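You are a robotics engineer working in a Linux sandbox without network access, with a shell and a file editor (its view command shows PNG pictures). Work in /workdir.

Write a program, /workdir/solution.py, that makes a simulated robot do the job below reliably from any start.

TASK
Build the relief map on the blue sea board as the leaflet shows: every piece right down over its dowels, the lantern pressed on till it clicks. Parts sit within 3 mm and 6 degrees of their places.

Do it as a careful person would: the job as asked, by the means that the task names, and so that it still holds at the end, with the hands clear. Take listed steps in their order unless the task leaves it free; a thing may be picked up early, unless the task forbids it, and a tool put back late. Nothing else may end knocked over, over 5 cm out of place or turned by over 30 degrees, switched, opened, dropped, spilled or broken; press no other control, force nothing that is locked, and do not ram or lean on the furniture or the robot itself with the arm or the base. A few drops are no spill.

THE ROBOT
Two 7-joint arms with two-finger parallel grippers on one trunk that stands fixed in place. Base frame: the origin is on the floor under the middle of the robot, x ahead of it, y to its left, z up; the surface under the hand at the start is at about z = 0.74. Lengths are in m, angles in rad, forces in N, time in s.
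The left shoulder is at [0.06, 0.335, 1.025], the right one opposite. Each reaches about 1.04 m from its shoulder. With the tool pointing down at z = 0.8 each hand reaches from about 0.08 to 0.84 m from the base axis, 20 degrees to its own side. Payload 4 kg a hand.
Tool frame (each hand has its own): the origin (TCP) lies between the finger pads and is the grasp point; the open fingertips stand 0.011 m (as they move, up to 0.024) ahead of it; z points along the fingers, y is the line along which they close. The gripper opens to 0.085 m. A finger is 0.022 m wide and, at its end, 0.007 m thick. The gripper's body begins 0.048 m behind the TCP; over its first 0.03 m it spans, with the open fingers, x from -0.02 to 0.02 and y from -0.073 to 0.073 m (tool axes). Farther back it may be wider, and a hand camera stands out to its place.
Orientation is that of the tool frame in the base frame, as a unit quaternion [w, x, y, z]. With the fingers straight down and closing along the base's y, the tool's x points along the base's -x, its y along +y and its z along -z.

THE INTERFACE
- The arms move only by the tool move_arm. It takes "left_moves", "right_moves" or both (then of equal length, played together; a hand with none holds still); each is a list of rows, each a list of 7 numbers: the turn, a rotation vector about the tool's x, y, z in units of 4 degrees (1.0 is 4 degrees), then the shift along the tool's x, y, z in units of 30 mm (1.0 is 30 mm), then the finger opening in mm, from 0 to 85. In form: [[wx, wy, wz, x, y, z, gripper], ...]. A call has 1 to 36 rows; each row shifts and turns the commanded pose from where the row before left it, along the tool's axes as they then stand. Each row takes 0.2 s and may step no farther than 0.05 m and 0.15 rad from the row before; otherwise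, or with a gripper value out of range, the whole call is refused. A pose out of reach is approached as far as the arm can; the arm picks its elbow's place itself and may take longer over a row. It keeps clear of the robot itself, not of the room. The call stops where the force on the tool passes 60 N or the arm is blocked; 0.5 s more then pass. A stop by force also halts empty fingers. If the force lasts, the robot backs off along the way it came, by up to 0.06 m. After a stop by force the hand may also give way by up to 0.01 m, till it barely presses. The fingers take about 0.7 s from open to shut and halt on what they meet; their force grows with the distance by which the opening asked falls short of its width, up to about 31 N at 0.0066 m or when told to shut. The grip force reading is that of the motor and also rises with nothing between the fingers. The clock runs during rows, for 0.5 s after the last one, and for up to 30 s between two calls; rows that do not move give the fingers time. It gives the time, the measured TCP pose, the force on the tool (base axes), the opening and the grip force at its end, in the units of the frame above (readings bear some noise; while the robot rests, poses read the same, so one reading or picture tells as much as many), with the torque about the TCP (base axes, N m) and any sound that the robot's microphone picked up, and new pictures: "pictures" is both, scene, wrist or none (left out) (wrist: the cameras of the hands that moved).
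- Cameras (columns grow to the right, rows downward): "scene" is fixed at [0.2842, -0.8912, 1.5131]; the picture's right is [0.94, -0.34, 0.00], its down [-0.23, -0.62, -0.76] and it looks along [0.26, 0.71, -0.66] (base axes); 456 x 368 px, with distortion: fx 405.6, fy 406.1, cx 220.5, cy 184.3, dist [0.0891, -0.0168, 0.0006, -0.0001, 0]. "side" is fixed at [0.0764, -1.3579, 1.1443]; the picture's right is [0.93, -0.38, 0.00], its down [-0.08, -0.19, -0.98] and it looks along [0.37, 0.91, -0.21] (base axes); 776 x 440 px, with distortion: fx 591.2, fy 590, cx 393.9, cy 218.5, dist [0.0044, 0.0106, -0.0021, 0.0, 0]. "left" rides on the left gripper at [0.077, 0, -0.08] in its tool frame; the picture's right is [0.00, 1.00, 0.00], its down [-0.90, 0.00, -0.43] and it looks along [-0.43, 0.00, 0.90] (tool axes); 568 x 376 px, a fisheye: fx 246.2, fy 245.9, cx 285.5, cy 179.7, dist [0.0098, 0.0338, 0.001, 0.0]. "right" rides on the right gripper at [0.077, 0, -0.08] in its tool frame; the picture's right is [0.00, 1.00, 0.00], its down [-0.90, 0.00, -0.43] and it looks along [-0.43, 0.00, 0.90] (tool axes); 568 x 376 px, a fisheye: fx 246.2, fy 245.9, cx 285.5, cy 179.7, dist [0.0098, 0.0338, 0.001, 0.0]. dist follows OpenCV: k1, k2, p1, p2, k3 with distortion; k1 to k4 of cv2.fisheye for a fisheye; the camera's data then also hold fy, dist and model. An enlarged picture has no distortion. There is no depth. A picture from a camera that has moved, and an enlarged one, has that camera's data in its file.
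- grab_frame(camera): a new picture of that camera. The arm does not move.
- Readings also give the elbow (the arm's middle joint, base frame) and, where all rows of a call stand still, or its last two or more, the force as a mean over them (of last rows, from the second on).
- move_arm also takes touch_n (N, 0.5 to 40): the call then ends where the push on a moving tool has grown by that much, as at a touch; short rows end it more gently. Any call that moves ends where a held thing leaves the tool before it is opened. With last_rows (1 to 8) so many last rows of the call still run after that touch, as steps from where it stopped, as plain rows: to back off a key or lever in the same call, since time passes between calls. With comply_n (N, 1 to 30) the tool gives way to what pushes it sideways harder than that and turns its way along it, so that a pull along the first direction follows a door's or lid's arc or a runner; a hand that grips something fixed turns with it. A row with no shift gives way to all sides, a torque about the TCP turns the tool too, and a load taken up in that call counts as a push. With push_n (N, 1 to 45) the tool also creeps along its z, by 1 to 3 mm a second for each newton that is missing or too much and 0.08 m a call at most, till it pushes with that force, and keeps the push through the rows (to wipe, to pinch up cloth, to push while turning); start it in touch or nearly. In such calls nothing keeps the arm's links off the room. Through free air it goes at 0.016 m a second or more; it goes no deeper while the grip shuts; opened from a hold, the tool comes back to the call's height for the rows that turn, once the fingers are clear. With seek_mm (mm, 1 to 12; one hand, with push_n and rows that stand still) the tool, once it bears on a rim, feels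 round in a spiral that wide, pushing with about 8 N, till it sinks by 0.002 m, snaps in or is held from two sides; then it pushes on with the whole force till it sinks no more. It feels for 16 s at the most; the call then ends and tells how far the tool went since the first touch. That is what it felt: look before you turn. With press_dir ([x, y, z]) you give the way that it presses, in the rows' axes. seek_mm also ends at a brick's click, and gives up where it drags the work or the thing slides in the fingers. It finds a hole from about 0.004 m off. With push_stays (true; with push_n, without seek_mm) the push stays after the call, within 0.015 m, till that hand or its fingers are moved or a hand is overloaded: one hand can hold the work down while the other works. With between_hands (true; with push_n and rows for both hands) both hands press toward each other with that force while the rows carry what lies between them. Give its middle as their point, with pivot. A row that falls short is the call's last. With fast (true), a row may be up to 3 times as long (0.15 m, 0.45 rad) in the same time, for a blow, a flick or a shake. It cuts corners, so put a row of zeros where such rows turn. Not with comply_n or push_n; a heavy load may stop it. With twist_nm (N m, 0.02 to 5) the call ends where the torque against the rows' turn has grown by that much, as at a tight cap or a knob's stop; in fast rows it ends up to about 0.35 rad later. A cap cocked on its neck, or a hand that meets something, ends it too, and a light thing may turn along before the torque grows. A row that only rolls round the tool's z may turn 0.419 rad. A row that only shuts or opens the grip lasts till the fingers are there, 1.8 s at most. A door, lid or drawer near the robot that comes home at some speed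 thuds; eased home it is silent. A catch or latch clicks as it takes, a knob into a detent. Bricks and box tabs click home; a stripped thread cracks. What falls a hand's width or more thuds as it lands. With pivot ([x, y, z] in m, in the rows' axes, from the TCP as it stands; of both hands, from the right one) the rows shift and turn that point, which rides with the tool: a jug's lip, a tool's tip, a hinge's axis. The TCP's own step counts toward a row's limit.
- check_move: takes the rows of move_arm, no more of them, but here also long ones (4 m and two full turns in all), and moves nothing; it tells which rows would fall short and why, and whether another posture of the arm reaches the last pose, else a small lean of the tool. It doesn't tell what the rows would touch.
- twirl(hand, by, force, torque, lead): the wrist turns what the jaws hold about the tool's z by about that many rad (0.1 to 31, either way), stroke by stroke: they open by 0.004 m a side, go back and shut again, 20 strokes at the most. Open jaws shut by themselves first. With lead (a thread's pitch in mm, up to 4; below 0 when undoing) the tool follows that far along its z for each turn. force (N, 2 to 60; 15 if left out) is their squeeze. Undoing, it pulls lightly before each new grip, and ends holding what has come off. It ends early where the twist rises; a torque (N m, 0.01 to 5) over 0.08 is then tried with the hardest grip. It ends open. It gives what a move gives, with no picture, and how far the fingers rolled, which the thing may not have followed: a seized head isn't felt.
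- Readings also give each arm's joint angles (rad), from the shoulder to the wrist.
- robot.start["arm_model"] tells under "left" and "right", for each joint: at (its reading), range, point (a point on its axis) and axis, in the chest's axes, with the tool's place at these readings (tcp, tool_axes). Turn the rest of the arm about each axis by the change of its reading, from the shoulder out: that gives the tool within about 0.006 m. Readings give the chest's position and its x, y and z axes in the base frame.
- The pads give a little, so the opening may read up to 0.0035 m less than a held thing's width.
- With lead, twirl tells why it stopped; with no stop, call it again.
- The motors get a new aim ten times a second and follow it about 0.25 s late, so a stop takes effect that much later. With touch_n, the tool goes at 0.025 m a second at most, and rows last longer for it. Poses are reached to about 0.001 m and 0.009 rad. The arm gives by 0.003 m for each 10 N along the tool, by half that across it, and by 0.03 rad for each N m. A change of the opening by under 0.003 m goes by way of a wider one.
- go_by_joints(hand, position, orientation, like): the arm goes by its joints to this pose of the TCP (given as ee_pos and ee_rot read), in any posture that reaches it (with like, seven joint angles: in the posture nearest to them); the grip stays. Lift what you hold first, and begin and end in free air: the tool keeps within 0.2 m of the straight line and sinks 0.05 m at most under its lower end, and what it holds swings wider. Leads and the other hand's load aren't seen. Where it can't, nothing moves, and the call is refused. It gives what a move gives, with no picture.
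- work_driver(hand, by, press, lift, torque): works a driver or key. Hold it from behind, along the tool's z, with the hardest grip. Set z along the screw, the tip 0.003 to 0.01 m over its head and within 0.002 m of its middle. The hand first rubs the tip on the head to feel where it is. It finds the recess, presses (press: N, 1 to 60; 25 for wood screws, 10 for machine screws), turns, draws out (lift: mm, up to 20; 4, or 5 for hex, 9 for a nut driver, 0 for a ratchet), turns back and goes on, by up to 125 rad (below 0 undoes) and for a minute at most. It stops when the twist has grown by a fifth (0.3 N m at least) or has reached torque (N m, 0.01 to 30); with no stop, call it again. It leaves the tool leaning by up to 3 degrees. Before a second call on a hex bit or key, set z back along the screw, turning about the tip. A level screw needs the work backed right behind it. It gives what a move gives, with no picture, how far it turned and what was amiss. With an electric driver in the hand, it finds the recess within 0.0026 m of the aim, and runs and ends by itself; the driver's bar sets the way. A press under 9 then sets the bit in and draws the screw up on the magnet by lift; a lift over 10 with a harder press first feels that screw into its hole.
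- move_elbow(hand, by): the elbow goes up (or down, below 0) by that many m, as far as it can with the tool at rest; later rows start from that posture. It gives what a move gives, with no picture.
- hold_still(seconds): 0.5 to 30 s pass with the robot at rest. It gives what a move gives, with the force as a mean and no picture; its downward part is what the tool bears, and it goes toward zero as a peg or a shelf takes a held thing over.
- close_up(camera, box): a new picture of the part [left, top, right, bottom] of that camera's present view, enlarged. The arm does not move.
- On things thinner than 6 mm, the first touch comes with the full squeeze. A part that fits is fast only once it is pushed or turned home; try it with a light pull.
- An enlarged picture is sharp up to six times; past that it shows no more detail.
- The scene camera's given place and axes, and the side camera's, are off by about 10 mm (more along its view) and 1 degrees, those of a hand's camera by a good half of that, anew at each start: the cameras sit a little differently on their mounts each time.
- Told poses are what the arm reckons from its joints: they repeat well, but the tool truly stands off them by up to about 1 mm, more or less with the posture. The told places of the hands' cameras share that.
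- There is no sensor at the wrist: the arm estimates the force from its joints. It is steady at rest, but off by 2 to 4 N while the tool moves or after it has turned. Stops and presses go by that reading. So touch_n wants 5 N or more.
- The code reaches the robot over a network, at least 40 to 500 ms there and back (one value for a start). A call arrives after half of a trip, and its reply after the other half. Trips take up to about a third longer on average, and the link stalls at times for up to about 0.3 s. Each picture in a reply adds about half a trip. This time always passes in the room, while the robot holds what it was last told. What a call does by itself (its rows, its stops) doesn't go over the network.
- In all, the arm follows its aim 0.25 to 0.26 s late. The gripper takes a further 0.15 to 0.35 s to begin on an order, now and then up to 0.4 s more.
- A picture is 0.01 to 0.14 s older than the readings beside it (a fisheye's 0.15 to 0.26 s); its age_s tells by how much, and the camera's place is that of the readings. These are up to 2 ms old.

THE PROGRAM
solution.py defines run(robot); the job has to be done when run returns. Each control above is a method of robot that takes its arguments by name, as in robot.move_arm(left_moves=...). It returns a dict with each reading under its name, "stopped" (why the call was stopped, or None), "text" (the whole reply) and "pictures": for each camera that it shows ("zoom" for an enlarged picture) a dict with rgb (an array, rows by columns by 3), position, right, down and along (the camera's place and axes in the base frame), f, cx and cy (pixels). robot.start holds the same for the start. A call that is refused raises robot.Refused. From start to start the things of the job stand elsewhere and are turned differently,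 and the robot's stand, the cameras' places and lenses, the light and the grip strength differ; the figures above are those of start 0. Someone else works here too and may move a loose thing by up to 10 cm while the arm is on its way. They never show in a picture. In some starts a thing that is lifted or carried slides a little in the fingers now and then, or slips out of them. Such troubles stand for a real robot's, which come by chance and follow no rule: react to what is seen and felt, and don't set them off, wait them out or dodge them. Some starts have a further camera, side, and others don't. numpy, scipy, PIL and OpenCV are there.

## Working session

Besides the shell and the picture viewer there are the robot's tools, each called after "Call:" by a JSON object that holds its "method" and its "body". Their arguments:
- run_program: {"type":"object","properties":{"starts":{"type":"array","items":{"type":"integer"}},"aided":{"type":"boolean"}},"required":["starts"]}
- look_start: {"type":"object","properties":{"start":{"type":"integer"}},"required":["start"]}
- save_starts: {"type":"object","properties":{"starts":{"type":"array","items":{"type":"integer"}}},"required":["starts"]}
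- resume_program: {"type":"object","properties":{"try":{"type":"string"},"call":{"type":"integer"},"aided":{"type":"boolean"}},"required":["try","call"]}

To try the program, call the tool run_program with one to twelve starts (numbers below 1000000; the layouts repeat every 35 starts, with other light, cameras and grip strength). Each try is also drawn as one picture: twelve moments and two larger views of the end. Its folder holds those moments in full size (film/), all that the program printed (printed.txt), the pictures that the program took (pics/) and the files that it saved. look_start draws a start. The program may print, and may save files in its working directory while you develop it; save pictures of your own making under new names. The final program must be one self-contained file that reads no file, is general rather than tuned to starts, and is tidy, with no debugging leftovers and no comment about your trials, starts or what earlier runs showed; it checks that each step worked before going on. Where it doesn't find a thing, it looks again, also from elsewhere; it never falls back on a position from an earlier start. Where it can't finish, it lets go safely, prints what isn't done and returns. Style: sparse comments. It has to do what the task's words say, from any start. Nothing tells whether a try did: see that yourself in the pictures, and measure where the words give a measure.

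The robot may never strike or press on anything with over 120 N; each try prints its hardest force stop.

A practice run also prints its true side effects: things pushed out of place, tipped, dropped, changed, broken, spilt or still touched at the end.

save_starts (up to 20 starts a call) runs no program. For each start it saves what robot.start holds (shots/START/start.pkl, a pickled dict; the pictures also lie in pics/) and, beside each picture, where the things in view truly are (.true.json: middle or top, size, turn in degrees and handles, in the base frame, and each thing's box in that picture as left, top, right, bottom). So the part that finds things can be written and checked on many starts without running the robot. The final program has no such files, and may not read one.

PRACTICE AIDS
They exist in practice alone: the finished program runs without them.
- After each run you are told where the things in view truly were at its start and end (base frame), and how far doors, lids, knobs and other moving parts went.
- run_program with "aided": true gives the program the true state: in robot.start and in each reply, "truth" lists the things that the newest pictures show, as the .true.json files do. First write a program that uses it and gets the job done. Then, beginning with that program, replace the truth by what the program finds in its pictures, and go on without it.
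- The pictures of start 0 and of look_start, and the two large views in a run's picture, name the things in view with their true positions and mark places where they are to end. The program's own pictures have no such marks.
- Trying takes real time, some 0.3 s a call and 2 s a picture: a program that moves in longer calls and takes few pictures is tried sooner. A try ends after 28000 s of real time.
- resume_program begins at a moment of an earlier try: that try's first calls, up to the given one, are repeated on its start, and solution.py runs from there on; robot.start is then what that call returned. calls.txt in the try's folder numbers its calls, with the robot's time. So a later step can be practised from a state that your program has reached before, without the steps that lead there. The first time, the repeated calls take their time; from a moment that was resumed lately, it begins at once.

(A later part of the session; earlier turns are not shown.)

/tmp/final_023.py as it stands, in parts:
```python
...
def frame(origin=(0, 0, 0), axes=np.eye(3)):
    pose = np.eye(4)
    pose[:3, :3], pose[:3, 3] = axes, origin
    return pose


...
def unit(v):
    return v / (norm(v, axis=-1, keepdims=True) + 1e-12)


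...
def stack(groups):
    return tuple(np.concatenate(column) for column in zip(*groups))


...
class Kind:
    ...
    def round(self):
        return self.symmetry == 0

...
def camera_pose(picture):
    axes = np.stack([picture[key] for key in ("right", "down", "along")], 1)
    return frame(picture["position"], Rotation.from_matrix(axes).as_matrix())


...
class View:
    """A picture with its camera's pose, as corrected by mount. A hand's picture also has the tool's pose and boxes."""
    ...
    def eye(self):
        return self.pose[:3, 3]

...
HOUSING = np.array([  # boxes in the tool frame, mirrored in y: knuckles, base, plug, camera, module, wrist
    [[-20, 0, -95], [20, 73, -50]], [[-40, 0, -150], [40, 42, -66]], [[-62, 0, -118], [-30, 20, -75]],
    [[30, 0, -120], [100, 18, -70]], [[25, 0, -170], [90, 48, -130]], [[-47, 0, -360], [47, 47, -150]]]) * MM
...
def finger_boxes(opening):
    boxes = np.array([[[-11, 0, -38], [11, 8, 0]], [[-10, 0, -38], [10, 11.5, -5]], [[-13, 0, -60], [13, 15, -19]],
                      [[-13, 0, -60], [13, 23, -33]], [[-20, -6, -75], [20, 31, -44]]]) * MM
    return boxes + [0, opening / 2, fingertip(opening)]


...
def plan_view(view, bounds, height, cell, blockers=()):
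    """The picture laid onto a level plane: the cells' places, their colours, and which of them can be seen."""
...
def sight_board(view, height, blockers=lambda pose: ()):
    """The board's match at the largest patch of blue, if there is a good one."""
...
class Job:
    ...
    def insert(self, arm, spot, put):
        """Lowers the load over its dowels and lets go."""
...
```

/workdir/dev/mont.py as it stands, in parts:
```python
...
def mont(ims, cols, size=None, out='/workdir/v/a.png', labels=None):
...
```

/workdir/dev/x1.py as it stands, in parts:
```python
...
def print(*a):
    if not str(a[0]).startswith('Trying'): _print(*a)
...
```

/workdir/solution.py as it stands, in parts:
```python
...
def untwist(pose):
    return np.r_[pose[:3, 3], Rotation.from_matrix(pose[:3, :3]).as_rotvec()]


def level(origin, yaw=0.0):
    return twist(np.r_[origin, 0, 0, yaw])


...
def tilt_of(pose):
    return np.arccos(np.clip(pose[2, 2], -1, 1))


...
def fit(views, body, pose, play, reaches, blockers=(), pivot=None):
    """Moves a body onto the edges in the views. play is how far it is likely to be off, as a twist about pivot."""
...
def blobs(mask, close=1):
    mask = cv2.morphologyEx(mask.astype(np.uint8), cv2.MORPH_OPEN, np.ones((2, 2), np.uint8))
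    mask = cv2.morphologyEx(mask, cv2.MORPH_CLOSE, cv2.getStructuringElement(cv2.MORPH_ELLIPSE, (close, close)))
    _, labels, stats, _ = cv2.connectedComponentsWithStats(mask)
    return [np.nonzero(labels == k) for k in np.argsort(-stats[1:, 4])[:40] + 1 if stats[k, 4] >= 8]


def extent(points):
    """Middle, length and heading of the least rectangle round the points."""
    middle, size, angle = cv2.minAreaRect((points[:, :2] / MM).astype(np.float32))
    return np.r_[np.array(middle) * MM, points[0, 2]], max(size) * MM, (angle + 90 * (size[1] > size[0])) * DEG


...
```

View /workdir/v/a.png

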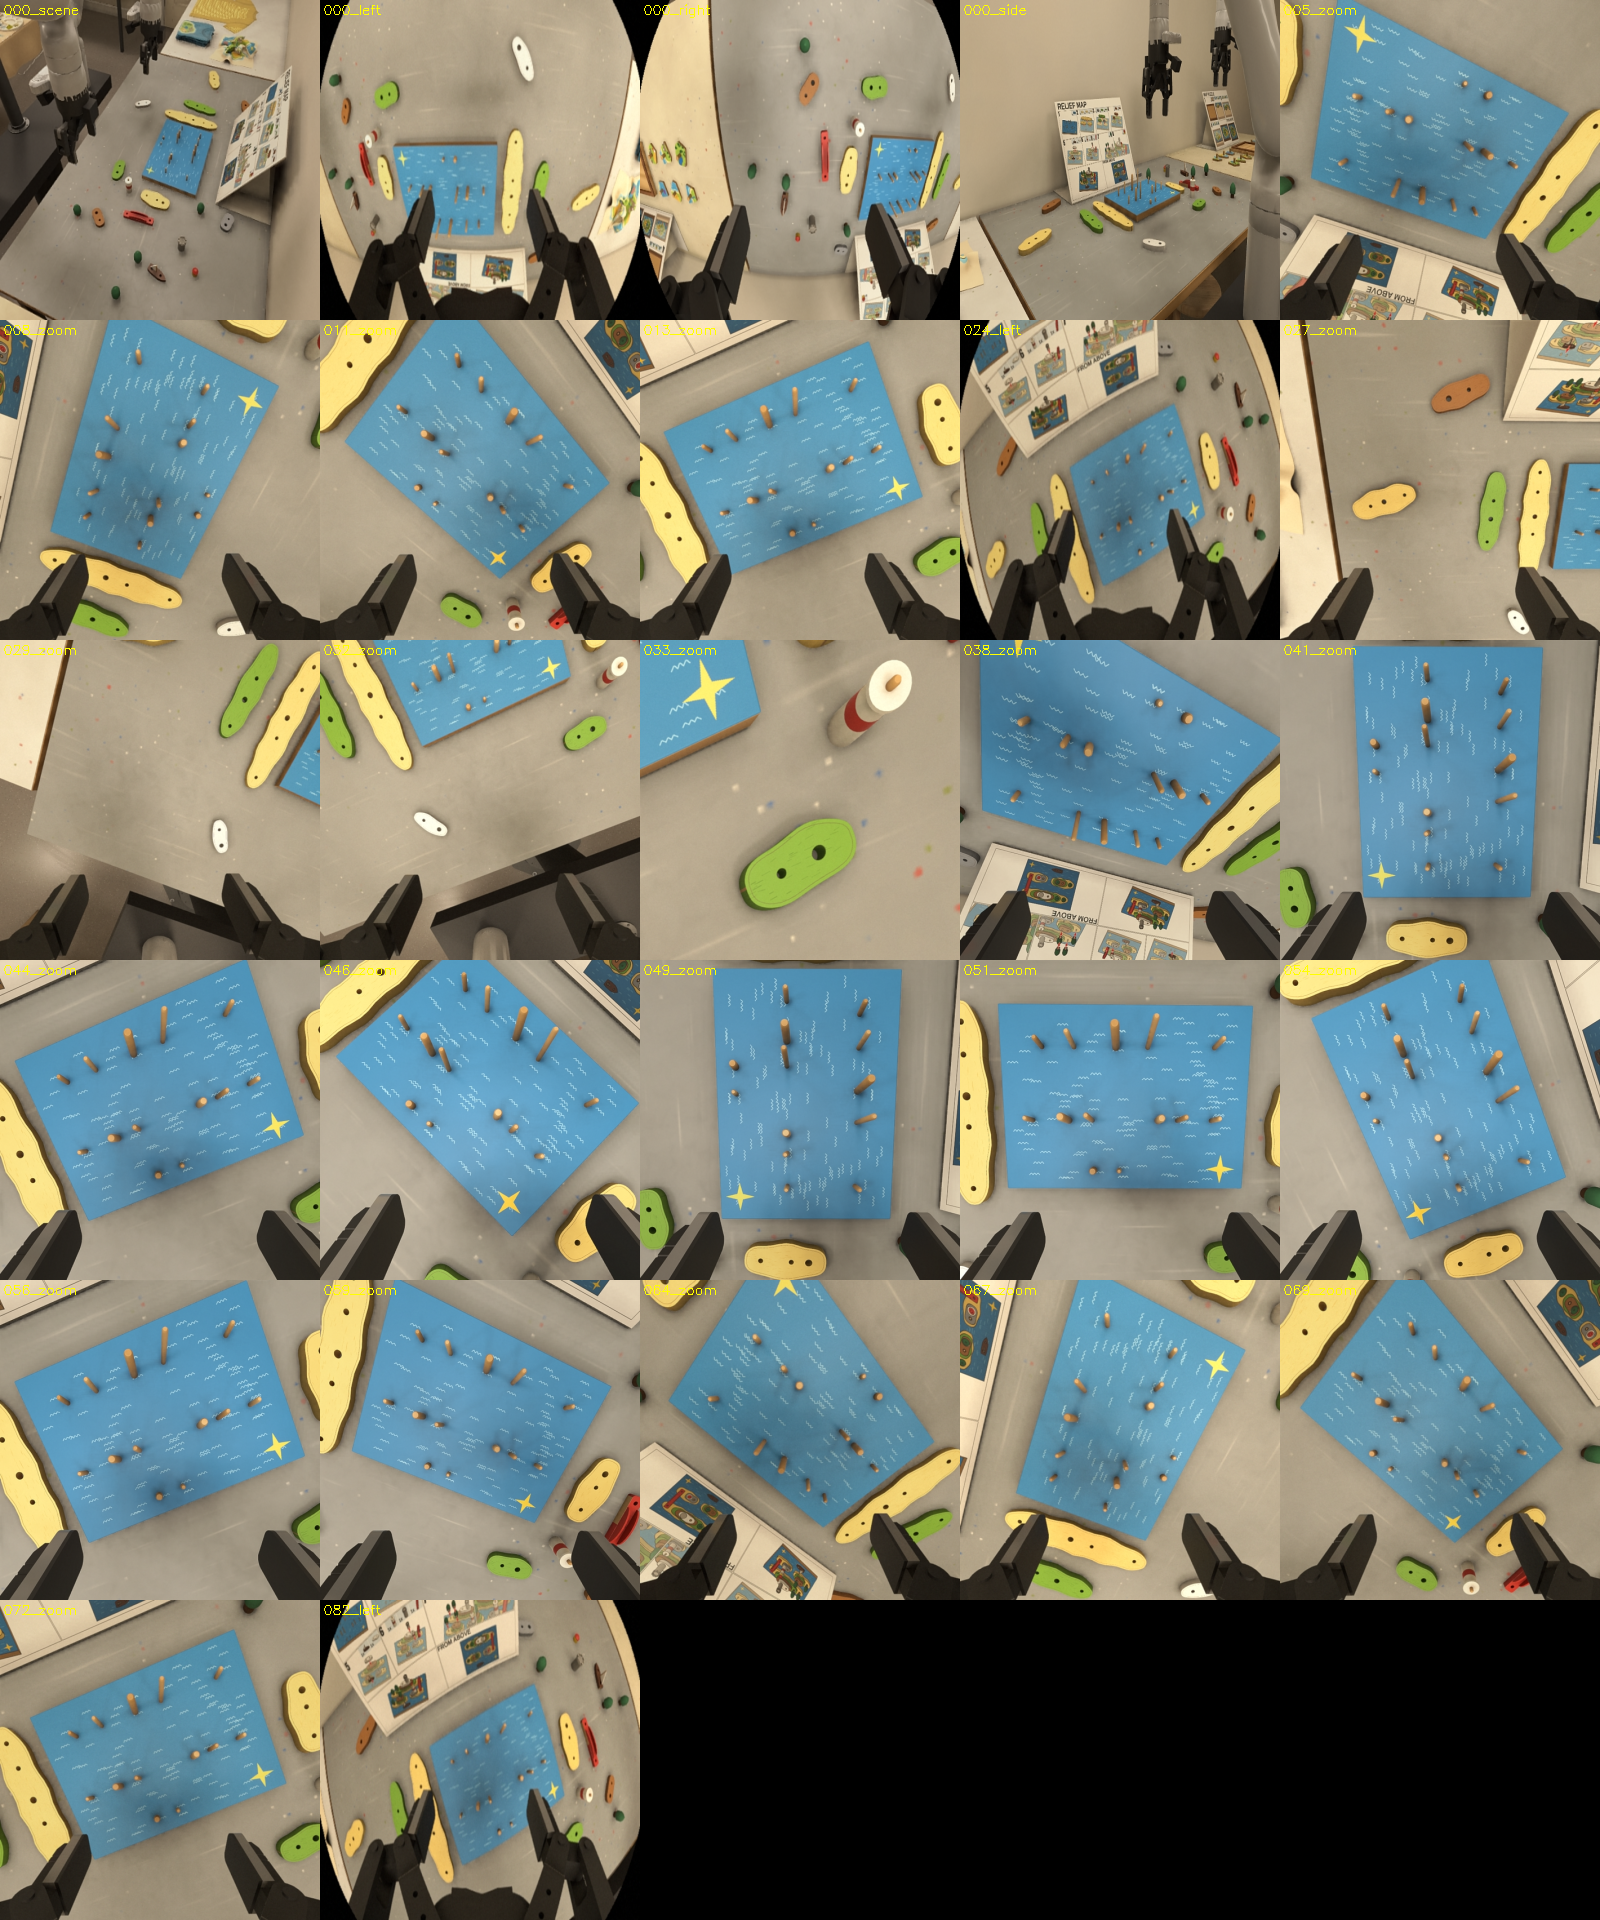

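```bash
cd /workdir/dev; export OMP_NUM_THREADS=1 OPENBLAS_NUM_THREADS=1; cat ../runs/023_start54/pics/041_zoom.json; grep -n "def plan_view" -A40 ../solution.py; grep -n "def blobs" -A22 ../solution.py; grep -n "def extent" -A14 ../solution.py; grep -n "    def view(" -A30 ../solution.py; grep -n "    def look(" -A32 ../solution.py
```

```text
{"position": [0.6658, 0.0724, 1.0259], "right": [1.0, -0.0018, 0.0021], "down": [-0.0019, -0.9949, 0.1002], "along": [0.0019, -0.1002, -0.9949], "f": 338.6, "cx": 288.8, "cy": 354.8, "age_s": 0.242}1176:def plan_view(view, bounds, height, cell, blockers=()):
1177-    """The picture laid onto a level plane: the cells' places, their colours, and which of them can be seen."""
1178-    coarse = grid(*(np.arange(low, high, 6 * cell) for low, high in bounds.T), [height])
1179-    sight = unit(coarse - view.eye)
1180-    seen = view.inside(view.project(coarse)) & (sight[:, 2] < -0.5) & (sight @ view.pose[:3, 2] > 0.5)
1181-    covered = seen.copy()
1182-    covered[seen] = view.covered(coarse[seen], blockers)
1183-    shape = len(np.unique(coarse[:, 0])), -1
1184-    seen = seen.reshape(shape) & (cv2.dilate(covered.reshape(shape).astype(np.uint8), np.ones((3, 3))) == 0)
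1185-    spans = [np.flatnonzero(seen.any(axis)) if seen.any() else [0] for axis in (1, 0)]
1186-    ticks = [low + (np.arange(6 * span[0], 6 * span[-1] + 6) - 2.5) * cell for low, span in zip(bounds[0], spans)]
1187-    places = grid(*ticks, [height]).reshape(len(ticks[0]), -1, 3)
1188-    seen = seen[spans[0][0]:spans[0][-1] + 1, spans[1][0]:spans[1][-1] + 1].repeat(6, 0).repeat(6, 1)
1189-    pixels = view.project(places)
1190-    return places, view.sample(pixels), seen & view.inside(pixels)
1191-
1192-
1193-def tint_of(colours):
1194-    red, green, blue = np.moveaxis(np.log(colours + 4), -1, 0)
1195-    return np.stack([red - green, blue - green, green], -1)
1196-
1197-
1198-def name_tints(tint):
1199-    distances = [(((tint - np.float32(known)) / np.float32([0.12, 0.14, 0.4])) ** 2).sum(-1) for known in TINTS.values()]
1200-    return np.array(list(TINTS))[np.argmin(distances, 0)]
1201-
1202-
1203-def against_surroundings(values, plain, size):
1204-    """The values less the median of the plain ones within a square of this size round each."""
1205-    step = max(size // 17, 1)
1206-    coarse = np.clip(128 + 250 * np.where(plain, values, 0), 0, 255).astype(np.uint8)[::step, ::step]
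1207-    return values - (cv2.resize(cv2.medianBlur(np.ascontiguousarray(coarse), 17), values.shape[::-1]) - 128.0) / 250
1208-
1209-
1210-def blobs(mask, close=1):
1211-    mask = cv2.morphologyEx(mask.astype(np.uint8), cv2.MORPH_OPEN, np.ones((2, 2), np.uint8))
1212-    mask = cv2.morphologyEx(mask, cv2.MORPH_CLOSE, cv2.getStructuringElement(cv2.MORPH_ELLIPSE, (close, close)))
1213-    _, labels, stats, _ = cv2.connectedComponentsWithStats(mask)
1214-    return [np.nonzero(labels == k) for k in np.argsort(-stats[1:, 4])[:40] + 1 if stats[k, 4] >= 8]
1215-
1216-
1210:def blobs(mask, close=1):
1211-    mask = cv2.morphologyEx(mask.astype(np.uint8), cv2.MORPH_OPEN, np.ones((2, 2), np.uint8))
1212-    mask = cv2.morphologyEx(mask, cv2.MORPH_CLOSE, cv2.getStructuringElement(cv2.MORPH_ELLIPSE, (close, close)))
1213-    _, labels, stats, _ = cv2.connectedComponentsWithStats(mask)
1214-    return [np.nonzero(labels == k) for k in np.argsort(-stats[1:, 4])[:40] + 1 if stats[k, 4] >= 8]
1215-
1216-
1217-def extent(points):
1218-    """Middle, length and heading of the least rectangle round the points."""
1219-    middle, size, angle = cv2.minAreaRect((points[:, :2] / MM).astype(np.float32))
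1220-    return np.r_[np.array(middle) * MM, points[0, 2]], max(size) * MM, (angle + 90 * (size[1] > size[0])) * DEG
1221-
1222-
1223-def sight_board(view, height, blockers=lambda pose: ()):
1224-    """The board's match at the largest patch of blue, if there is a good one."""
1225-    places, colours, seen = plan_view(view, np.array([[0.2, -0.7], [1.05, 0.7]]), height, 3 * MM)
1226-    blue = np.log((colours[..., 2] + 4) / (colours[..., 0] + 4))
1227-    found = blobs(seen & (blue > min(np.percentile(blue[seen], 30), 0) + 0.65), 3) if seen.any() else []
1228-    if not found or len(found[0][0]) < 500:
1229-        return None
1230-    middle, _, heading = extent(places[found[0]])
1231-    poses = [level(middle, heading + turn) for turn in (0, np.pi)]
1232-    best = max((fit([view], BOARD, pose, [0.02] * 3 + [0.03, 0.03, 0.1], np.array([16, 8, 5, 3, 2, 1]) * MM, blockers(pose))
1217:def extent(points):
1218-    """Middle, length and heading of the least rectangle round the points."""
1219-    middle, size, angle = cv2.minAreaRect((points[:, :2] / MM).astype(np.float32))
1220-    return np.r_[np.array(middle) * MM, points[0, 2]], max(size) * MM, (angle + 90 * (size[1] > size[0])) * DEG
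1221-
1222-
1223-def sight_board(view, height, blockers=lambda pose: ()):
1224-    """The board's match at the largest patch of blue, if there is a good one."""
1225-    places, colours, seen = plan_view(view, np.array([[0.2, -0.7], [1.05, 0.7]]), height, 3 * MM)
1226-    blue = np.log((colours[..., 2] + 4) / (colours[..., 0] + 4))
1227-    found = blobs(seen & (blue > min(np.percentile(blue[seen], 30), 0) + 0.65), 3) if seen.any() else []
1228-    if not found or len(found[0][0]) < 500:
1229-        return None
1230-    middle, _, heading = extent(places[found[0]])
1231-    poses = [level(middle, heading + turn) for turn in (0, np.pi)]
696:    def view(self, picture, width):
697-        boxes = np.r_[finger_boxes(width), HOUSING[1:2]] + [[-2 * MM], [2 * MM]]
698-        boxes = np.r_[boxes, np.sort(boxes * [1, -1, 1], axis=1)]
699-        tool = frame(self.pose[:3, 3], camera_pose(picture)[:3, :3] @ self.camera[:3, :3].T)
700-        return View(picture, tool @ self.camera, self.mount, tool, boxes)
701-
702-
703-# ---------------------------------------------------------------- planning
704-
705-LEANS = np.array([-30, -15, 0, 10, 20, 30, 40, 50, 60]) * DEG
706-TIP_HEIGHT = 2.5 * MM  # of the fingertips over what a part stands on
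707-HOVER = 55 * MM
708-CARRY = 60 * MM  # over the table, clear of any part that stands there
709-TAKING = [(18 * MM, 0), (12 * MM, 0.3), (9.5 * MM, 1.8)]  # openings beyond the part's width, and their costs
710-LEAVING = [(12 * MM, 0), (7 * MM, 0.3)]
711-HANDY = [(0.4, 0), (0.5, 0.36), (0.5, -0.32)]  # spots that are easy to reach
712-TABLE_NEAR, TABLE_FAR, TABLE_HALF_WIDTH = 0.27, 0.39, 0.61  # the last two count from the board's middle
713-
714-
715-@dataclass(eq=False)
716-class Part:
717-    kind: Kind
718-    pose: np.ndarray = None  # where it was last seen
719-    lost: bool = True
720-    placed: bool = False
721-    fallen: bool = False  # it may lie otherwise than upright on the table
722-
723-    @property
724-    def middle(self):
725-        return apply(self.pose, self.kind.body.middle)
726-
682:    def look(self, points=None):
683-        """A new picture: the whole fisheye view, or an enlarged part of it that holds the points."""
684-        if points is None:
685-            picture = self.robot.grab_frame(camera=self.name)["pictures"][self.name]
686-        else:
687-            size = np.array(self.lens["rgb"].shape[1::-1]) - 1
688-            pixels = to_pixels(self.lens, apply(inv(self.pose @ self.camera @ self.mount), points))
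689-            low, high = np.maximum(pixels.min(0), [110, 0]), np.minimum(pixels.max(0), size - [110, 0])
690-            half = np.clip((high - low).max() / 2 + 8, 47, 150)
691-            middle = np.clip((low + high) / 2, half, size - half)
692-            box = [int(v) for v in (*(middle - half), *(middle + half))]
693-            picture = self.robot.close_up(camera=self.name, box=box)["pictures"]["zoom"]
694-        return self.view(picture, self.width)
695-
696-    def view(self, picture, width):
697-        boxes = np.r_[finger_boxes(width), HOUSING[1:2]] + [[-2 * MM], [2 * MM]]
698-        boxes = np.r_[boxes, np.sort(boxes * [1, -1, 1], axis=1)]
699-        tool = frame(self.pose[:3, 3], camera_pose(picture)[:3, :3] @ self.camera[:3, :3].T)
700-        return View(picture, tool @ self.camera, self.mount, tool, boxes)
701-
702-
703-# ---------------------------------------------------------------- planning
704-
705-LEANS = np.array([-30, -15, 0, 10, 20, 30, 40, 50, 60]) * DEG
706-TIP_HEIGHT = 2.5 * MM  # of the fingertips over what a part stands on
707-HOVER = 55 * MM
708-CARRY = 60 * MM  # over the table, clear of any part that stands there
709-TAKING = [(18 * MM, 0), (12 * MM, 0.3), (9.5 * MM, 1.8)]  # openings beyond the part's width, and their costs
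710-LEAVING = [(12 * MM, 0), (7 * MM, 0.3)]
711-HANDY = [(0.4, 0), (0.5, 0.36), (0.5, -0.32)]  # spots that are easy to reach
712-TABLE_NEAR, TABLE_FAR, TABLE_HALF_WIDTH = 0.27, 0.39, 0.61  # the last two count from the board's middle
713-
714-
```

```bash
cd /workdir/dev; export OMP_NUM_THREADS=1 OPENBLAS_NUM_THREADS=1; cat > blue1.py <<'E'
import sys, json, glob, cv2, numpy as np
sys.path.insert(0,'/workdir')
import importlib.util
spec=importlib.util.spec_from_file_location('S','/tmp/final_023.py'); S=importlib.util.module_from_spec(spec); sys.modules['S']=S; spec.loader.exec_module(S)
from numpy.linalg import inv
def load(f):
    p=json.load(open(f[:-4]+'.json')); p['rgb']=cv2.imread(f)[...,::-1].copy()
    for k in ('position','right','down','along'): p[k]=np.array(p[k])
    return p
def view(p,hand=True):
    told=S.camera_pose(p)
    if not hand: return S.View(p,told)
    cam=S.frame([0.077,0,-0.08],np.stack([[0,1,0],S.unit(np.array([-0.9,0,-0.43])),S.unit(np.array([-0.43,0,0.9]))],1))
    boxes = np.r_[S.finger_boxes(0.085), S.HOUSING[1:2]] + [[-2 * S.MM], [2 * S.MM]]
    boxes = np.r_[boxes, np.sort(boxes * [1, -1, 1], axis=1)]
    return S.View(p,told,np.eye(4),told@inv(cam),boxes)
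if __name__=='__main__':
  from mont import mont
  ims=[]
  for n in [5,8,11,13,38,41,44,46,49,51,54,56,59]:
    f='/workdir/runs/023_start54/pics/%03d_zoom.png'%n
    v=view(load(f))
    places,colours,seen=S.plan_view(v,np.array([[0.2,-0.7],[1.05,0.7]]),0.76,0.003)
    blue=np.log((colours[...,2]+4)/(colours[...,0]+4))
    th=min(np.percentile(blue[seen],30),0)+0.65
    m=S.sight_board(v,0.76)
    print(n,np.percentile(blue[seen],[5,10,20,30,50,60,70,80,90,95]).round(2),round(th,2),m and (round(m.share,2),m.count))
    im=np.clip(colours,0,255).astype(np.uint8); im[~seen]//=3; im[seen&(blue>th)]=(255,0,255); ims.append(im)
  mont(ims,5,(300,300))
E
python blue1.py
```

```text
5 [-0.78 -0.68 -0.3  -0.28 -0.25 -0.21  0.53  0.59  0.65  0.68] 0.37 (np.float64(0.91), 631)
8 [-0.83 -0.33 -0.26 -0.26 -0.24  0.35  0.56  0.59  0.62  0.65] 0.39 (np.float64(0.93), 625)
11 [-0.66 -0.3  -0.27 -0.26 -0.24  0.38  0.51  0.57  0.63  0.65] 0.39 (np.float64(0.93), 624)
13 [-0.65 -0.45 -0.27 -0.26 -0.25  0.38  0.56  0.61  0.66  0.68] 0.39 (np.float64(0.93), 628)
38 [-0.76 -0.62 -0.23 -0.21 -0.17  0.57  0.68  0.74  0.78  0.8 ] 0.44 None
41 [-0.62 -0.22 -0.19 -0.18  0.23  0.59  0.63  0.68  0.73  0.76] 0.47 (np.float64(0.93), 611)
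44 [-0.6  -0.23 -0.19 -0.19  0.41  0.62  0.67  0.71  0.76  0.78] 0.46 None
46 [-0.58 -0.26 -0.19 -0.18  0.54  0.63  0.7   0.74  0.77  0.79] 0.47 (np.float64(0.96), 614)
49 [-0.62 -0.22 -0.19 -0.18  0.27  0.59  0.63  0.68  0.73  0.76] 0.47 (np.float64(0.88), 611)
51 [-0.61 -0.3  -0.19 -0.18  0.54  0.63  0.69  0.72  0.76  0.78] 0.47 None
54 [-0.59 -0.23 -0.19 -0.18  0.38  0.59  0.64  0.69  0.74  0.76] 0.47 None
56 [-0.6  -0.23 -0.19 -0.19  0.43  0.63  0.68  0.72  0.76  0.78] 0.46 None
59 [-0.75 -0.59 -0.2  -0.19 -0.18 -0.06  0.59  0.65  0.71  0.73] 0.46 (np.float64(0.93), 633)
```

View /workdir/v/a.png

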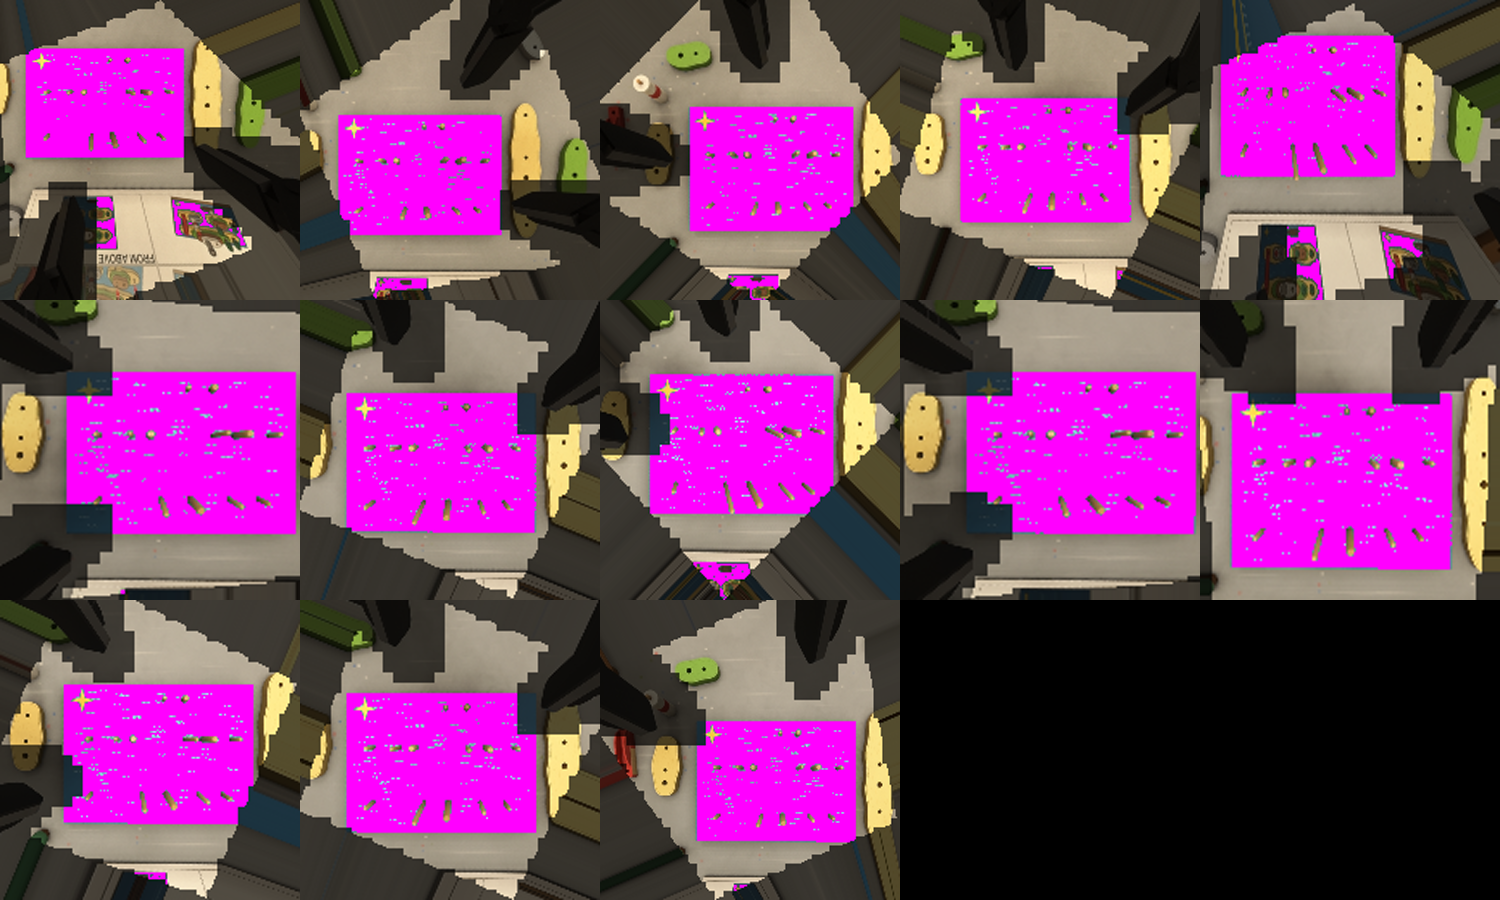

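```bash
cd /workdir/dev; export OMP_NUM_THREADS=1 OPENBLAS_NUM_THREADS=1; grep -n "^def fit" -B75 -A75 ../solution.py | cut -d- -f2- | sed -n 1,170p; cat > blue2.py <<'E'
from blue1 import *
for n in [5,8,11,13,38,41,44,46,49,51,54,56,59]:
    f='/workdir/runs/023_start54/pics/%03d_zoom.png'%n
    v=view(load(f))
    places,colours,seen=S.plan_view(v,np.array([[0.2,-0.7],[1.05,0.7]]),0.76,0.003)
    blue=np.log((colours[...,2]+4)/(colours[...,0]+4))
    found=S.blobs(seen&(blue>min(np.percentile(blue[seen],30),0)+0.65),3)
    middle,l,heading=S.extent(places[found[0]])
    out=[]
    for turn in (0,np.pi):
        m=S.fit([v],S.BOARD,S.level(middle,heading+turn),[0.02]*3+[0.03,0.03,0.1],np.array([16,8,5,3,2,1])*S.MM,())
        out.append((round(m.share,2),S.untwist(m.pose)[:3].round(4).tolist(),round(S.tilt_of(m.pose)/S.DEG,1)))
    print(n,v.eye.round(3),middle.round(3),round(l,3),round(heading/S.DEG,1),out)
E
python blue2.py
```

```text
        clear = np.maximum(slopes - np.roll(slopes, 4, 0) - np.float32(0.5 * self.grain), 0)
        blur = 1 + (self.lens["f"] > 300) + (self.lens["f"] > 600)
        return np.stack([cv2.GaussianBlur(cv2.dilate(c / (c + 2 * self.grain), np.ones((2 * blur + 1,) * 2)), (0, 0), blur)
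                         for c in clear])

    def project(self, points):
        return to_pixels(self.lens, apply(inv(self.pose), points))

    def inside(self, pixels, border=3):
        return ((pixels > border) & (pixels < self.size - 1 - border)).all(-1)

    def sample(self, pixels, image=None):
        pixels = pixels.astype(np.float32)
        return cv2.remap(self.image if image is None else image, pixels[..., 0], pixels[..., 1], cv2.INTER_LINEAR,
                         borderMode=cv2.BORDER_REPLICATE)

    def cover(self, points, margin=0.0, ring=False):
        """The pixels within a ring of points or their convex outline, grown or shrunk by a margin in metres."""
        mask, local = np.zeros(self.size[::-1], np.uint8), apply(inv(self.pose), points)
        local = local[local[:, 2] > 0.02]
        if len(local) > 2:
            pixels = to_pixels(self.lens, local).astype(np.int32)
            outline = pixels if ring else cv2.convexHull(pixels)
            cv2.fillPoly(mask, [outline], 1)
            width = 2 * abs(margin) * self.lens["f"] / np.median(local[:, 2])
            cv2.polylines(mask, [outline], True, int(margin >= 0), int(np.clip(width, 1, 99)))
        return mask > 0

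    def pixel_size(self, point):
        return norm(point - self.eye) / self.lens["f"]

    def covered(self, points, blockers):
        """Which points lie behind the hand or the blockers."""
        start, eye = apply(inv(self.tool), points)[:, None, None], apply(inv(self.tool), self.eye)
        crossings = np.sort((self.boxes - start) / (eye - start + 1e-12), axis=2)
        result = (np.maximum(crossings[:, :, 0].max(2), 0) < np.minimum(crossings[:, :, 1].min(2), 1)).any(1)
        result[~result] = hidden(points[~result], self.eye, blockers)
        return result

    def trace(self, body, pose, blockers=()):
        """The body's edge points that can be seen, with the edges' normals in the picture."""
        points, tangents, out, shows = body.edges(apply(inv(pose), self.eye))
        beside = apply(pose, (points + 0.4 * MM * out)[shows])
        points, tangents = apply(pose, points[shows]), tangents[shows] @ pose[:3, :3].T
        pixels = self.project(points)
        keep = self.inside(pixels)
        keep[keep] = ~self.covered(beside[keep], [(body, pose), *blockers])
        along = unit(self.project(points[keep] + 1e-4 * tangents[keep]) - pixels[keep])
        return points[keep], along[:, ::-1] * [-1, 1]

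    def edges_near(self, pixels, normals, reach):
        """The offset and the strength of the likeliest edge along each normal."""
        steps = np.arange(-round(2 * reach) - 3, round(2 * reach) + 4) / 2
        line = pixels[:, None] + steps[:, None] * normals[:, None]
        colour = sum(self.sample(line + side * (normals[:, ::-1] * [1, -1])[:, None]) for side in (-0.8, 0, 0.8)) / 3
        slope = norm(colour[:, :-4] + colour[:, 1:-3] - colour[:, 3:-1] - colour[:, 4:], axis=2) / 2
        before, here, after = slope[:, :-2], slope[:, 1:-1], slope[:, 2:]
        rank = ((here >= before) & (here > after)) * np.sqrt(here) * np.exp(-0.5 * (steps[3:-3] / reach) ** 2)
        best = np.arange(len(pixels)), rank.argmax(1)
        bend = np.minimum(before[best] - 2 * here[best] + after[best], -1e-6)
        offset = steps[3:-3][best[1]] + np.clip(0.25 * (before[best] - after[best]) / bend, -0.5, 0.5)
        return offset, np.where(rank[best] > 0, here[best], 0)


@dataclass
class Match:
    pose: np.ndarray
    share: float  # of the edge points in view, the part that lies on an edge of the picture
    count: int
    miss: float = np.inf  # how far they lie off on average

    def shows(self, kind, known=False):
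        return self.share > (0.63 if known else 0.86 if kind.flat else 0.72) and self.count >= 20


503:def fit(views, body, pose, play, reaches, blockers=(), pivot=None):
    """Moves a body onto the edges in the views. play is how far it is likely to be off, as a twist about pivot."""
    pivot = level(pose[:3, 3], yaw_of(pose)) if pivot is None else pivot
    carried, x, prior = inv(pivot) @ pose, np.zeros(6), np.asarray(play, float) ** -2
    for reach in reaches:
        now, found = pivot @ twist(x), []
        for view in views:
            points, normals = view.trace(body, now @ carried, blockers)
            if len(points):
                pixels, size = view.project(points), view.pixel_size(points.mean(0))
                span = np.clip(reach / size, 1.5, 40)
                offset, strength = view.edges_near(pixels, normals, span)
                found.append((view, apply(inv(now), points), normals, (pixels * normals).sum(1) + offset,
                              np.clip(strength / view.grain - 1, 0, 4) / 4, max(span / 5, 0.4), size))
        if not found:
            return Match(pose, 0.0, 0)
        for _ in range(4):
            now, normal, slope, hits, misses = pivot @ twist(x), np.diag(prior), prior * x, [], []
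            for view, local, normals, target, weight, scale, size in found:
                probes = apply(now, local)[:, None] + np.r_[np.zeros((1, 3)), 1e-5 * pivot[:3, :3].T]
                across = (view.project(probes) * normals[:, None]).sum(2)
                miss, rate = across[:, 0] - target, (across[:, 1:] - across[:, :1]) / 1e-5
                jacobian = np.c_[rate, np.cross(local @ twist(x)[:3, :3].T, rate)]
                trust = weight / (scale ** 2 + miss ** 2)
                normal = normal + jacobian.T @ (jacobian * trust[:, None])
                slope = slope + jacobian.T @ (trust * miss)
                hits += list((abs(miss) < max(0.4 * MM / size, 0.8)) & (weight > 0))
                misses += list(np.where(weight > 0, np.minimum(abs(miss) * size, 0.6 * MM), 0.3 * MM))
            x = x - np.linalg.solve(normal, slope)
    return Match(pivot @ twist(x) @ carried, np.mean(hits), len(hits), np.mean(misses))


# ---------------------------------------------------------------- arms

UPPER_ARM, FOREARM, HAND_LENGTH = 0.4208, 0.3143, 0.3095
WIDE_OPEN = 85 * MM
REST_JOINTS = [-0.7, 0.35, 0.0, 1.6, 0.0, 1.2, 1.8]
HOUSING = np.array([  # boxes in the tool frame, mirrored in y: knuckles, base, plug, camera, module, wrist
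    [[-20, 0, -95], [20, 73, -50]], [[-40, 0, -150], [40, 42, -66]], [[-62, 0, -118], [-30, 20, -75]],
    [[30, 0, -120], [100, 18, -70]], [[25, 0, -170], [90, 48, -130]], [[-47, 0, -360], [47, 47, -150]]]) * MM


def hand_axes(yaw, lean, roll=0.0):
    """Fingers down with the camera toward -x, leant so that the wrist goes toward +x, rolled, then turned by yaw."""
    return Rotation.from_euler("yxz", [lean, roll, yaw]).as_matrix() @ np.diag([-1.0, 1, -1])


def fingertip(opening):
    """How far the fingertips stand ahead of the tool's origin."""
    return np.sqrt(0.0575 ** 2 - (opening / 2 - 0.0055) ** 2) - 0.033


def finger_boxes(opening):
    boxes = np.array([[[-11, 0, -38], [11, 8, 0]], [[-10, 0, -38], [10, 11.5, -5]], [[-13, 0, -60], [13, 15, -19]],
                      [[-13, 0, -60], [13, 23, -33]], [[-20, -6, -75], [20, 31, -44]]]) * MM
    return boxes + [0, opening / 2, fingertip(opening)]


def lowest(boxes, pose):
    """The height of the lowest corner of each box and its mirror image."""
    up = pose[2, :3] * [1, -np.sign(pose[2, 1]), 1]
    return pose[2, 3] + (boxes * up).min(1).sum(1)


def gap(boxes, pose, points):
    """The least distance, up to 50 mm, from the points to the boxes or their mirror images."""
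    local = (points - pose[:3, 3]) @ pose[:3, :3]
    local[:, 1] = abs(local[:, 1])
    local = local[((local > boxes[:, 0].min(0) - 0.05) & (local < boxes[:, 1].max(0) + 0.05)).all(1), None]
    beyond = np.maximum(np.maximum(boxes[:, 0] - local, local - boxes[:, 1]), 0)
    return np.sqrt((beyond ** 2).sum(2).min(initial=0.05 ** 2))


def wrist_of(pose):
    return pose[:3, 3] - HAND_LENGTH * pose[:3, 2]

5 [0.621 0.098 1.027] [0.668 0.119 0.76 ] 0.291 90.0 [(np.float64(0.34), [0.6664, 0.1173, 0.7561], np.float64(0.4)), (np.float64(0.91), [0.6664, 0.1175, 0.756], np.float64(0.5))]
8 [0.665 0.117 1.031] [0.671 0.122 0.76 ] 0.291 90.0 [(np.float64(0.31), [0.6674, 0.1184, 0.7558], np.float64(0.5)), (np.float64(0.93), [0.6675, 0.1186, 0.7557], np.float64(0.3))]
11 [0.664 0.117 1.03 ] [0.668 0.125 0.76 ] 0.291 90.0 [(np.float64(0.31), [0.6651, 0.1202, 0.7557], np.float64(0.5)), (np.float64(0.93), [0.6652, 0.1202, 0.7556], np.float64(0.5))]
13 [0.62  0.134 1.026] [0.671 0.124 0.76 ] 0.294 90.0 [(np.float64(0.33), [0.6678, 0.1196, 0.756], np.float64(0.3)), (np.float64(0.93), [0.6678, 0.1195, 0.7558], np.float64(0.4))]
38 [0.566 0.074 1.004] [0.66  0.125 0.76 ] 0.321 90.0 [(np.float64(0.19), [0.6645, 0.1293, 0.7635], np.float64(1.4)), (np.float64(0.33), [0.6589, 0.1213, 0.7714], np.float64(2.3))]
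41 [0.666 0.072 1.026] [0.675 0.132 0.76 ] 0.33 90.0 [(np.float64(0.16), [0.6748, 0.1336, 0.7676], np.float64(6.5)), (np.float64(0.93), [0.672, 0.1225, 0.7844], np.float64(0.4))]
44 [0.622 0.137 1.027] [0.675 0.116 0.76 ] 0.327 90.0 [(np.float64(0.17), [0.6725, 0.1196, 0.7639], np.float64(7.6)), (np.float64(0.38), [0.6708, 0.1134, 0.7766], np.float64(3.4))]
46 [0.6   0.054 1.015] [0.678 0.125 0.76 ] 0.327 90.0 [(np.float64(0.2), [0.6841, 0.1297, 0.7667], np.float64(1.3)), (np.float64(0.96), [0.6691, 0.1149, 0.7847], np.float64(0.3))]
49 [0.665 0.071 1.026] [0.675 0.132 0.76 ] 0.33 90.0 [(np.float64(0.17), [0.6767, 0.1355, 0.7682], np.float64(3.0)), (np.float64(0.88), [0.6719, 0.1223, 0.7839], np.float64(0.4))]
51 [0.619 0.12  1.026] [0.678 0.119 0.76 ] 0.327 90.0 [(np.float64(0.21), [0.6793, 0.123, 0.7704], np.float64(0.6)), (np.float64(0.35), [0.6734, 0.1139, 0.7774], np.float64(3.8))]
54 [0.647 0.076 1.026] [0.678 0.128 0.76 ] 0.327 90.0 [(np.float64(0.22), [0.6802, 0.1311, 0.771], np.float64(0.2)), (np.float64(0.44), [0.6747, 0.1202, 0.7787], np.float64(2.3))]
56 [0.622 0.138 1.026] [0.676 0.116 0.76 ] 0.327 90.0 [(np.float64(0.16), [0.6712, 0.1166, 0.7682], np.float64(6.8)), (np.float64(0.36), [0.6709, 0.1138, 0.7769], np.float64(3.5))]
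59 [0.666 0.119 1.061] [0.68  0.122 0.76 ] 0.321 90.0 [(np.float64(0.3), [0.6753, 0.118, 0.7837], np.float64(0.4)), (np.float64(0.93), [0.6752, 0.118, 0.7836], np.float64(0.3))]
```

```bash
cd /workdir/dev; grep -n "note(" src/*.py | cut -c1-200 | head -50; grep -h -i -E "mount|seat|calib|felt|feel" ../runs/02[12]_start*/notes.txt | head -40
```

```text
src/h_job.py:64:            note("SETBACK", "travel", stations is None, stopped[:40], show(inv(goal) @ arm.pose), arm.reading("joint angles"), goal[:3, 3], goal[:3, 2], arm.wind(goal)[0])
src/h_job.py:79:            note("SETBACK", "DROP", arm.load.kind.name, arm.pose[:3, 3], arm.reply["t"], "thud" in arm.reply["text"])
src/h_job.py:121:        note("calibration", len(sightings), miss, board[:3, 3] / MM, [show(mount) for mount in mounts.values()])
src/h_job.py:139:        note("felt", height / MM, spot[2] / MM, push)
src/h_job.py:166:                    note("leaflet", show(inv(board) @ leaflets[0].pose), leaflets[0].share, leaflets[0].count)
src/h_job.py:170:        note("missing", [p.kind.name for p in bench.parts if p.lost])
src/h_job.py:181:            note("check board %.2f %d" % (match.share, match.count), show(inv(bench.board) @ match.pose))
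src/h_job.py:201:                note("riddle", tint, middle, round(length / MM))
src/h_job.py:213:        note("examine", kind.name, point, "%.2f %d" % (match.share, match.count), apply(match.pose, kind.body.middle), "tilt %.0f" % (tilt_of(match.pose) / DEG))
src/h_job.py:249:        note("take", arm.name, "lean %.0f roll %.0f" % (np.arcsin(tool[2, 0]) / DEG, np.arcsin(tool[2, 1]) / DEG), "moved", show(inv(before) @ part.pose))
src/h_job.py:264:        note("width %.1f of %.1f" % (arm.width / MM, pick.grasp.width / MM), show(inv(tool) @ arm.pose), arm.reading("wrist_force"), reached)
src/h_job.py:282:        note("  hoisted, board %.2f %d" % (board.share, board.count), show(inv(bench.board) @ board.pose))
src/h_job.py:301:        note("dragged", shift, arm.pose[:3, 3] - start[:3, 3], arm.reading("wrist_force"))
src/h_job.py:312:        note("shoved", shift, arm.pose[:3, 3] - tool[:3, 3], arm.reading("wrist_force"), arm.reply["stopped"])
src/h_job.py:322:        note("  hold %.2f %d" % (hold.share, hold.count), show(inv(guess) @ hold.pose))
src/h_job.py:336:        note("  board %.2f %d" % (board.share, board.count), show(inv(bench.board) @ board.pose))
src/h_job.py:345:                note("  under %s %.2f %d" % (under.kind.name, match.share, match.count), (apply(match.pose @ inv(under.pose), foot)[0] - goal[:3, 3]) / MM)
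src/h_job.py:368:            note("  off", show(off), "down", (arm.reply["stopped"] or "")[:18], show(inv(goal) @ arm.pose @ arm.held), arm.reading("wrist_force"))
src/h_job.py:379:                note("SETBACK", "second press", clicked)
src/h_job.py:390:        note("  set", part.kind.name, "%.2f %d" % (there.share, there.count), show(inv(goal) @ there.pose), "board %.2f %d" % (board.share, board.count), show(inv(bench.board) @ board
src/h_job.py:406:        note("put down", seat[:3, 3], show(inv(seat) @ arm.pose))
src/h_job.py:419:            note("lay down", put.pose[:3, 3], "lean %.0f roll %.0f tilt %.0f" % (np.arcsin(put.tool[2, 0]) / DEG, np.arcsin(put.tool[2, 1]) / DEG, tilt_of(put.pose) / DEG))
src/h_job.py:443:                note("plan %.1f" % _, "direct" if put.pose is goal else "staged")
src/h_job.py:454:            note("rescue")
src/h_job.py:527:                note("trouble", trouble)
src/h_job.py:544:            note("SETBACK", "doubt", part.kind.name)
src/h_job.py:561:                    note("==", LEAFLET_ORDER[index][0].name)
[10] calibration 4 0.39688254905829495 [667.36  19.86 759.17] ['(1.4 -5.4 9.4 | 0.1 0.1 0.5)']
[15] felt 759.9389524370785 759.1723286717598 6.8
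[16] calibration 4 0.401137565916874 [667.29  19.88 759.94] ['(1.4 -5.1 8.7 | 0.1 0.1 0.5)']
[35] calibration 8 0.3617714154811866 [667.4   19.8  759.94] ['(1.4 -5.2 8.7 | 0.1 0.1 0.5)', '(2.2 -2.9 -0.2 | 0.2 -0.1 -0.0)']
[10] calibration 4 0.4751142459080783 [667.42 119.19 760.86] ['(0.2 -2.3 4.7 | -0.1 0.6 0.6)']
[15] felt 760.6437323478563 760.8647549320993 7.1
[16] calibration 4 0.4754655915999007 [667.44 119.19 760.64] ['(0.2 -2.3 4.9 | -0.1 0.6 0.6)']
[36] calibration 8 0.7548551173470375 [667.28 119.21 760.64] ['(0.2 -2.3 4.9 | -0.1 0.7 0.4)', '(-0.1 4.4 -7.9 | -0.0 -0.3 0.4)']
[10] calibration 4 0.4818514394394135 [616.56 -30.05 759.21] ['(3.8 -3.5 -2.3 | 0.1 0.3 -0.2)']
[15] felt 759.8144828280764 759.2083996314192 7.2
[16] calibration 4 0.48423351632973816 [616.51 -30.04 759.81] ['(3.8 -3.3 -2.9 | 0.1 0.3 -0.3)']
[35] calibration 8 0.6730618195880544 [616.85 -30.14 759.81] ['(3.8 -3.4 -2.9 | 0.1 0.3 -0.3)', '(0.5 1.4 7.8 | 0.0 -0.0 -0.0)']
[10] calibration 4 0.950984797113745 [616.34 119.46 757.5 ] ['(-3.5 -2.5 5.9 | 0.9 -0.4 0.3)']
[15] felt 759.5239424795019 757.4970700718569 7.1
[16] calibration 4 0.9664290501765509 [616.15 119.46 759.52] ['(-3.5 -1.9 4.0 | 0.9 -0.4 0.3)']
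[42] calibration 8 1.0374916592532852 [616.68 119.49 759.52] ['(-3.6 -2.1 4.0 | 0.9 -0.3 -0.1)', '(-1.1 6.8 -13.3 | 0.1 0.4 0.2)']
[10] calibration 4 0.8613449143613683 [616.41  19.26 758.95] ['(2.1 3.4 -9.3 | -0.6 -0.1 0.8)']
[15] felt 759.9636479149833 758.9515210863663 7.5
[16] calibration 4 0.8654620037862383 [616.33  19.27 759.96] ['(2.1 3.7 -10.2 | -0.6 -0.1 0.8)']
[37] calibration 8 0.9341306125466001 [616.37  19.56 759.96] ['(2.1 3.7 -10.2 | -0.6 -0.1 0.6)', '(5.9 3.6 5.5 | 0.4 -0.2 -0.3)']
[10] calibration 4 0.8730551990115871 [665.67 -30.02 759.82] ['(0.3 -6.6 -7.5 | 0.2 0.4 -0.1)']
[15] felt 759.343703904128 759.8157229621991 6.8
[16] calibration 4 0.8752544728549418 [665.75 -30.04 759.34] ['(0.2 -6.8 -7.0 | 0.2 0.4 -0.1)']
[34] calibration 8 1.1665876736796252 [666.79 -30.37 759.34] ['(0.2 -7.2 -7.1 | 0.2 0.4 -0.0)', '(-2.0 5.8 13.3 | -0.1 -0.2 -0.6)']
[10] calibration 4 0.5266317149936093 [667.43 119.11 761.14] ['(0.3 -2.3 4.6 | -0.1 0.6 0.6)']
[15] felt 760.688680154276 761.1425223103871 6.8
[16] calibration 4 0.5279411623516812 [667.47 119.11 760.69] ['(0.3 -2.4 5.0 | -0.1 0.6 0.6)']
[35] calibration 8 0.8044044745681568 [667.25 119.21 760.69] ['(0.3 -2.4 5.0 | -0.1 0.7 0.4)', '(-0.1 4.5 -8.0 | -0.0 -0.3 0.4)']
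[10] calibration 4 0.573117315169476 [616.89  18.86 757.63] ['(4.5 -0.1 6.1 | 0.3 0.1 0.1)']
[15] felt 759.343703904128 757.6337501208566 6.4
[16] calibration 4 0.5883085249214257 [616.74  18.88 759.34] ['(4.5 0.4 4.4 | 0.3 0.1 0.1)']
[35] calibration 8 0.9495746192694052 [617.46  19.27 759.34] ['(4.3 0.3 4.5 | 0.3 0.1 0.2)', '(-3.9 1.5 3.5 | 0.3 -0.2 0.5)']
[10] calibration 4 0.4853480107741267 [666.97 -30.01 759.91] ['(6.0 -0.2 4.8 | -0.2 0.3 0.1)']
[15] felt 760.3365101920953 759.9083385972043 6.7
[16] calibration 4 0.4910576727221428 [666.89 -29.98 760.34] ['(6.0 -0.1 4.4 | -0.2 0.3 0.1)']
[34] calibration 8 0.6066049326829561 [666.89 -30.03 760.34] ['(6.0 -0.1 4.3 | -0.2 0.3 0.0)', '(-3.1 -0.5 -0.9 | 0.6 -0.3 0.1)']
[10] calibration 4 0.37617562241827646 [617.   119.94 759.35] ['(-5.0 -6.5 -4.8 | 0.0 -0.2 -0.2)']
[15] felt 760.3238853132146 759.3545668951797 6.8
[16] calibration 4 0.3844252535900577 [616.91 119.94 760.32] ['(-4.9 -6.2 -5.8 | 0.0 -0.2 -0.2)']
[34] calibration 8 0.45950226250060616 [616.94 120.16 760.32] ['(-5.0 -6.1 -5.7 | 0.0 -0.1 -0.3)', '(2.4 -7.8 2.5 | -0.2 0.4 0.2)']
```

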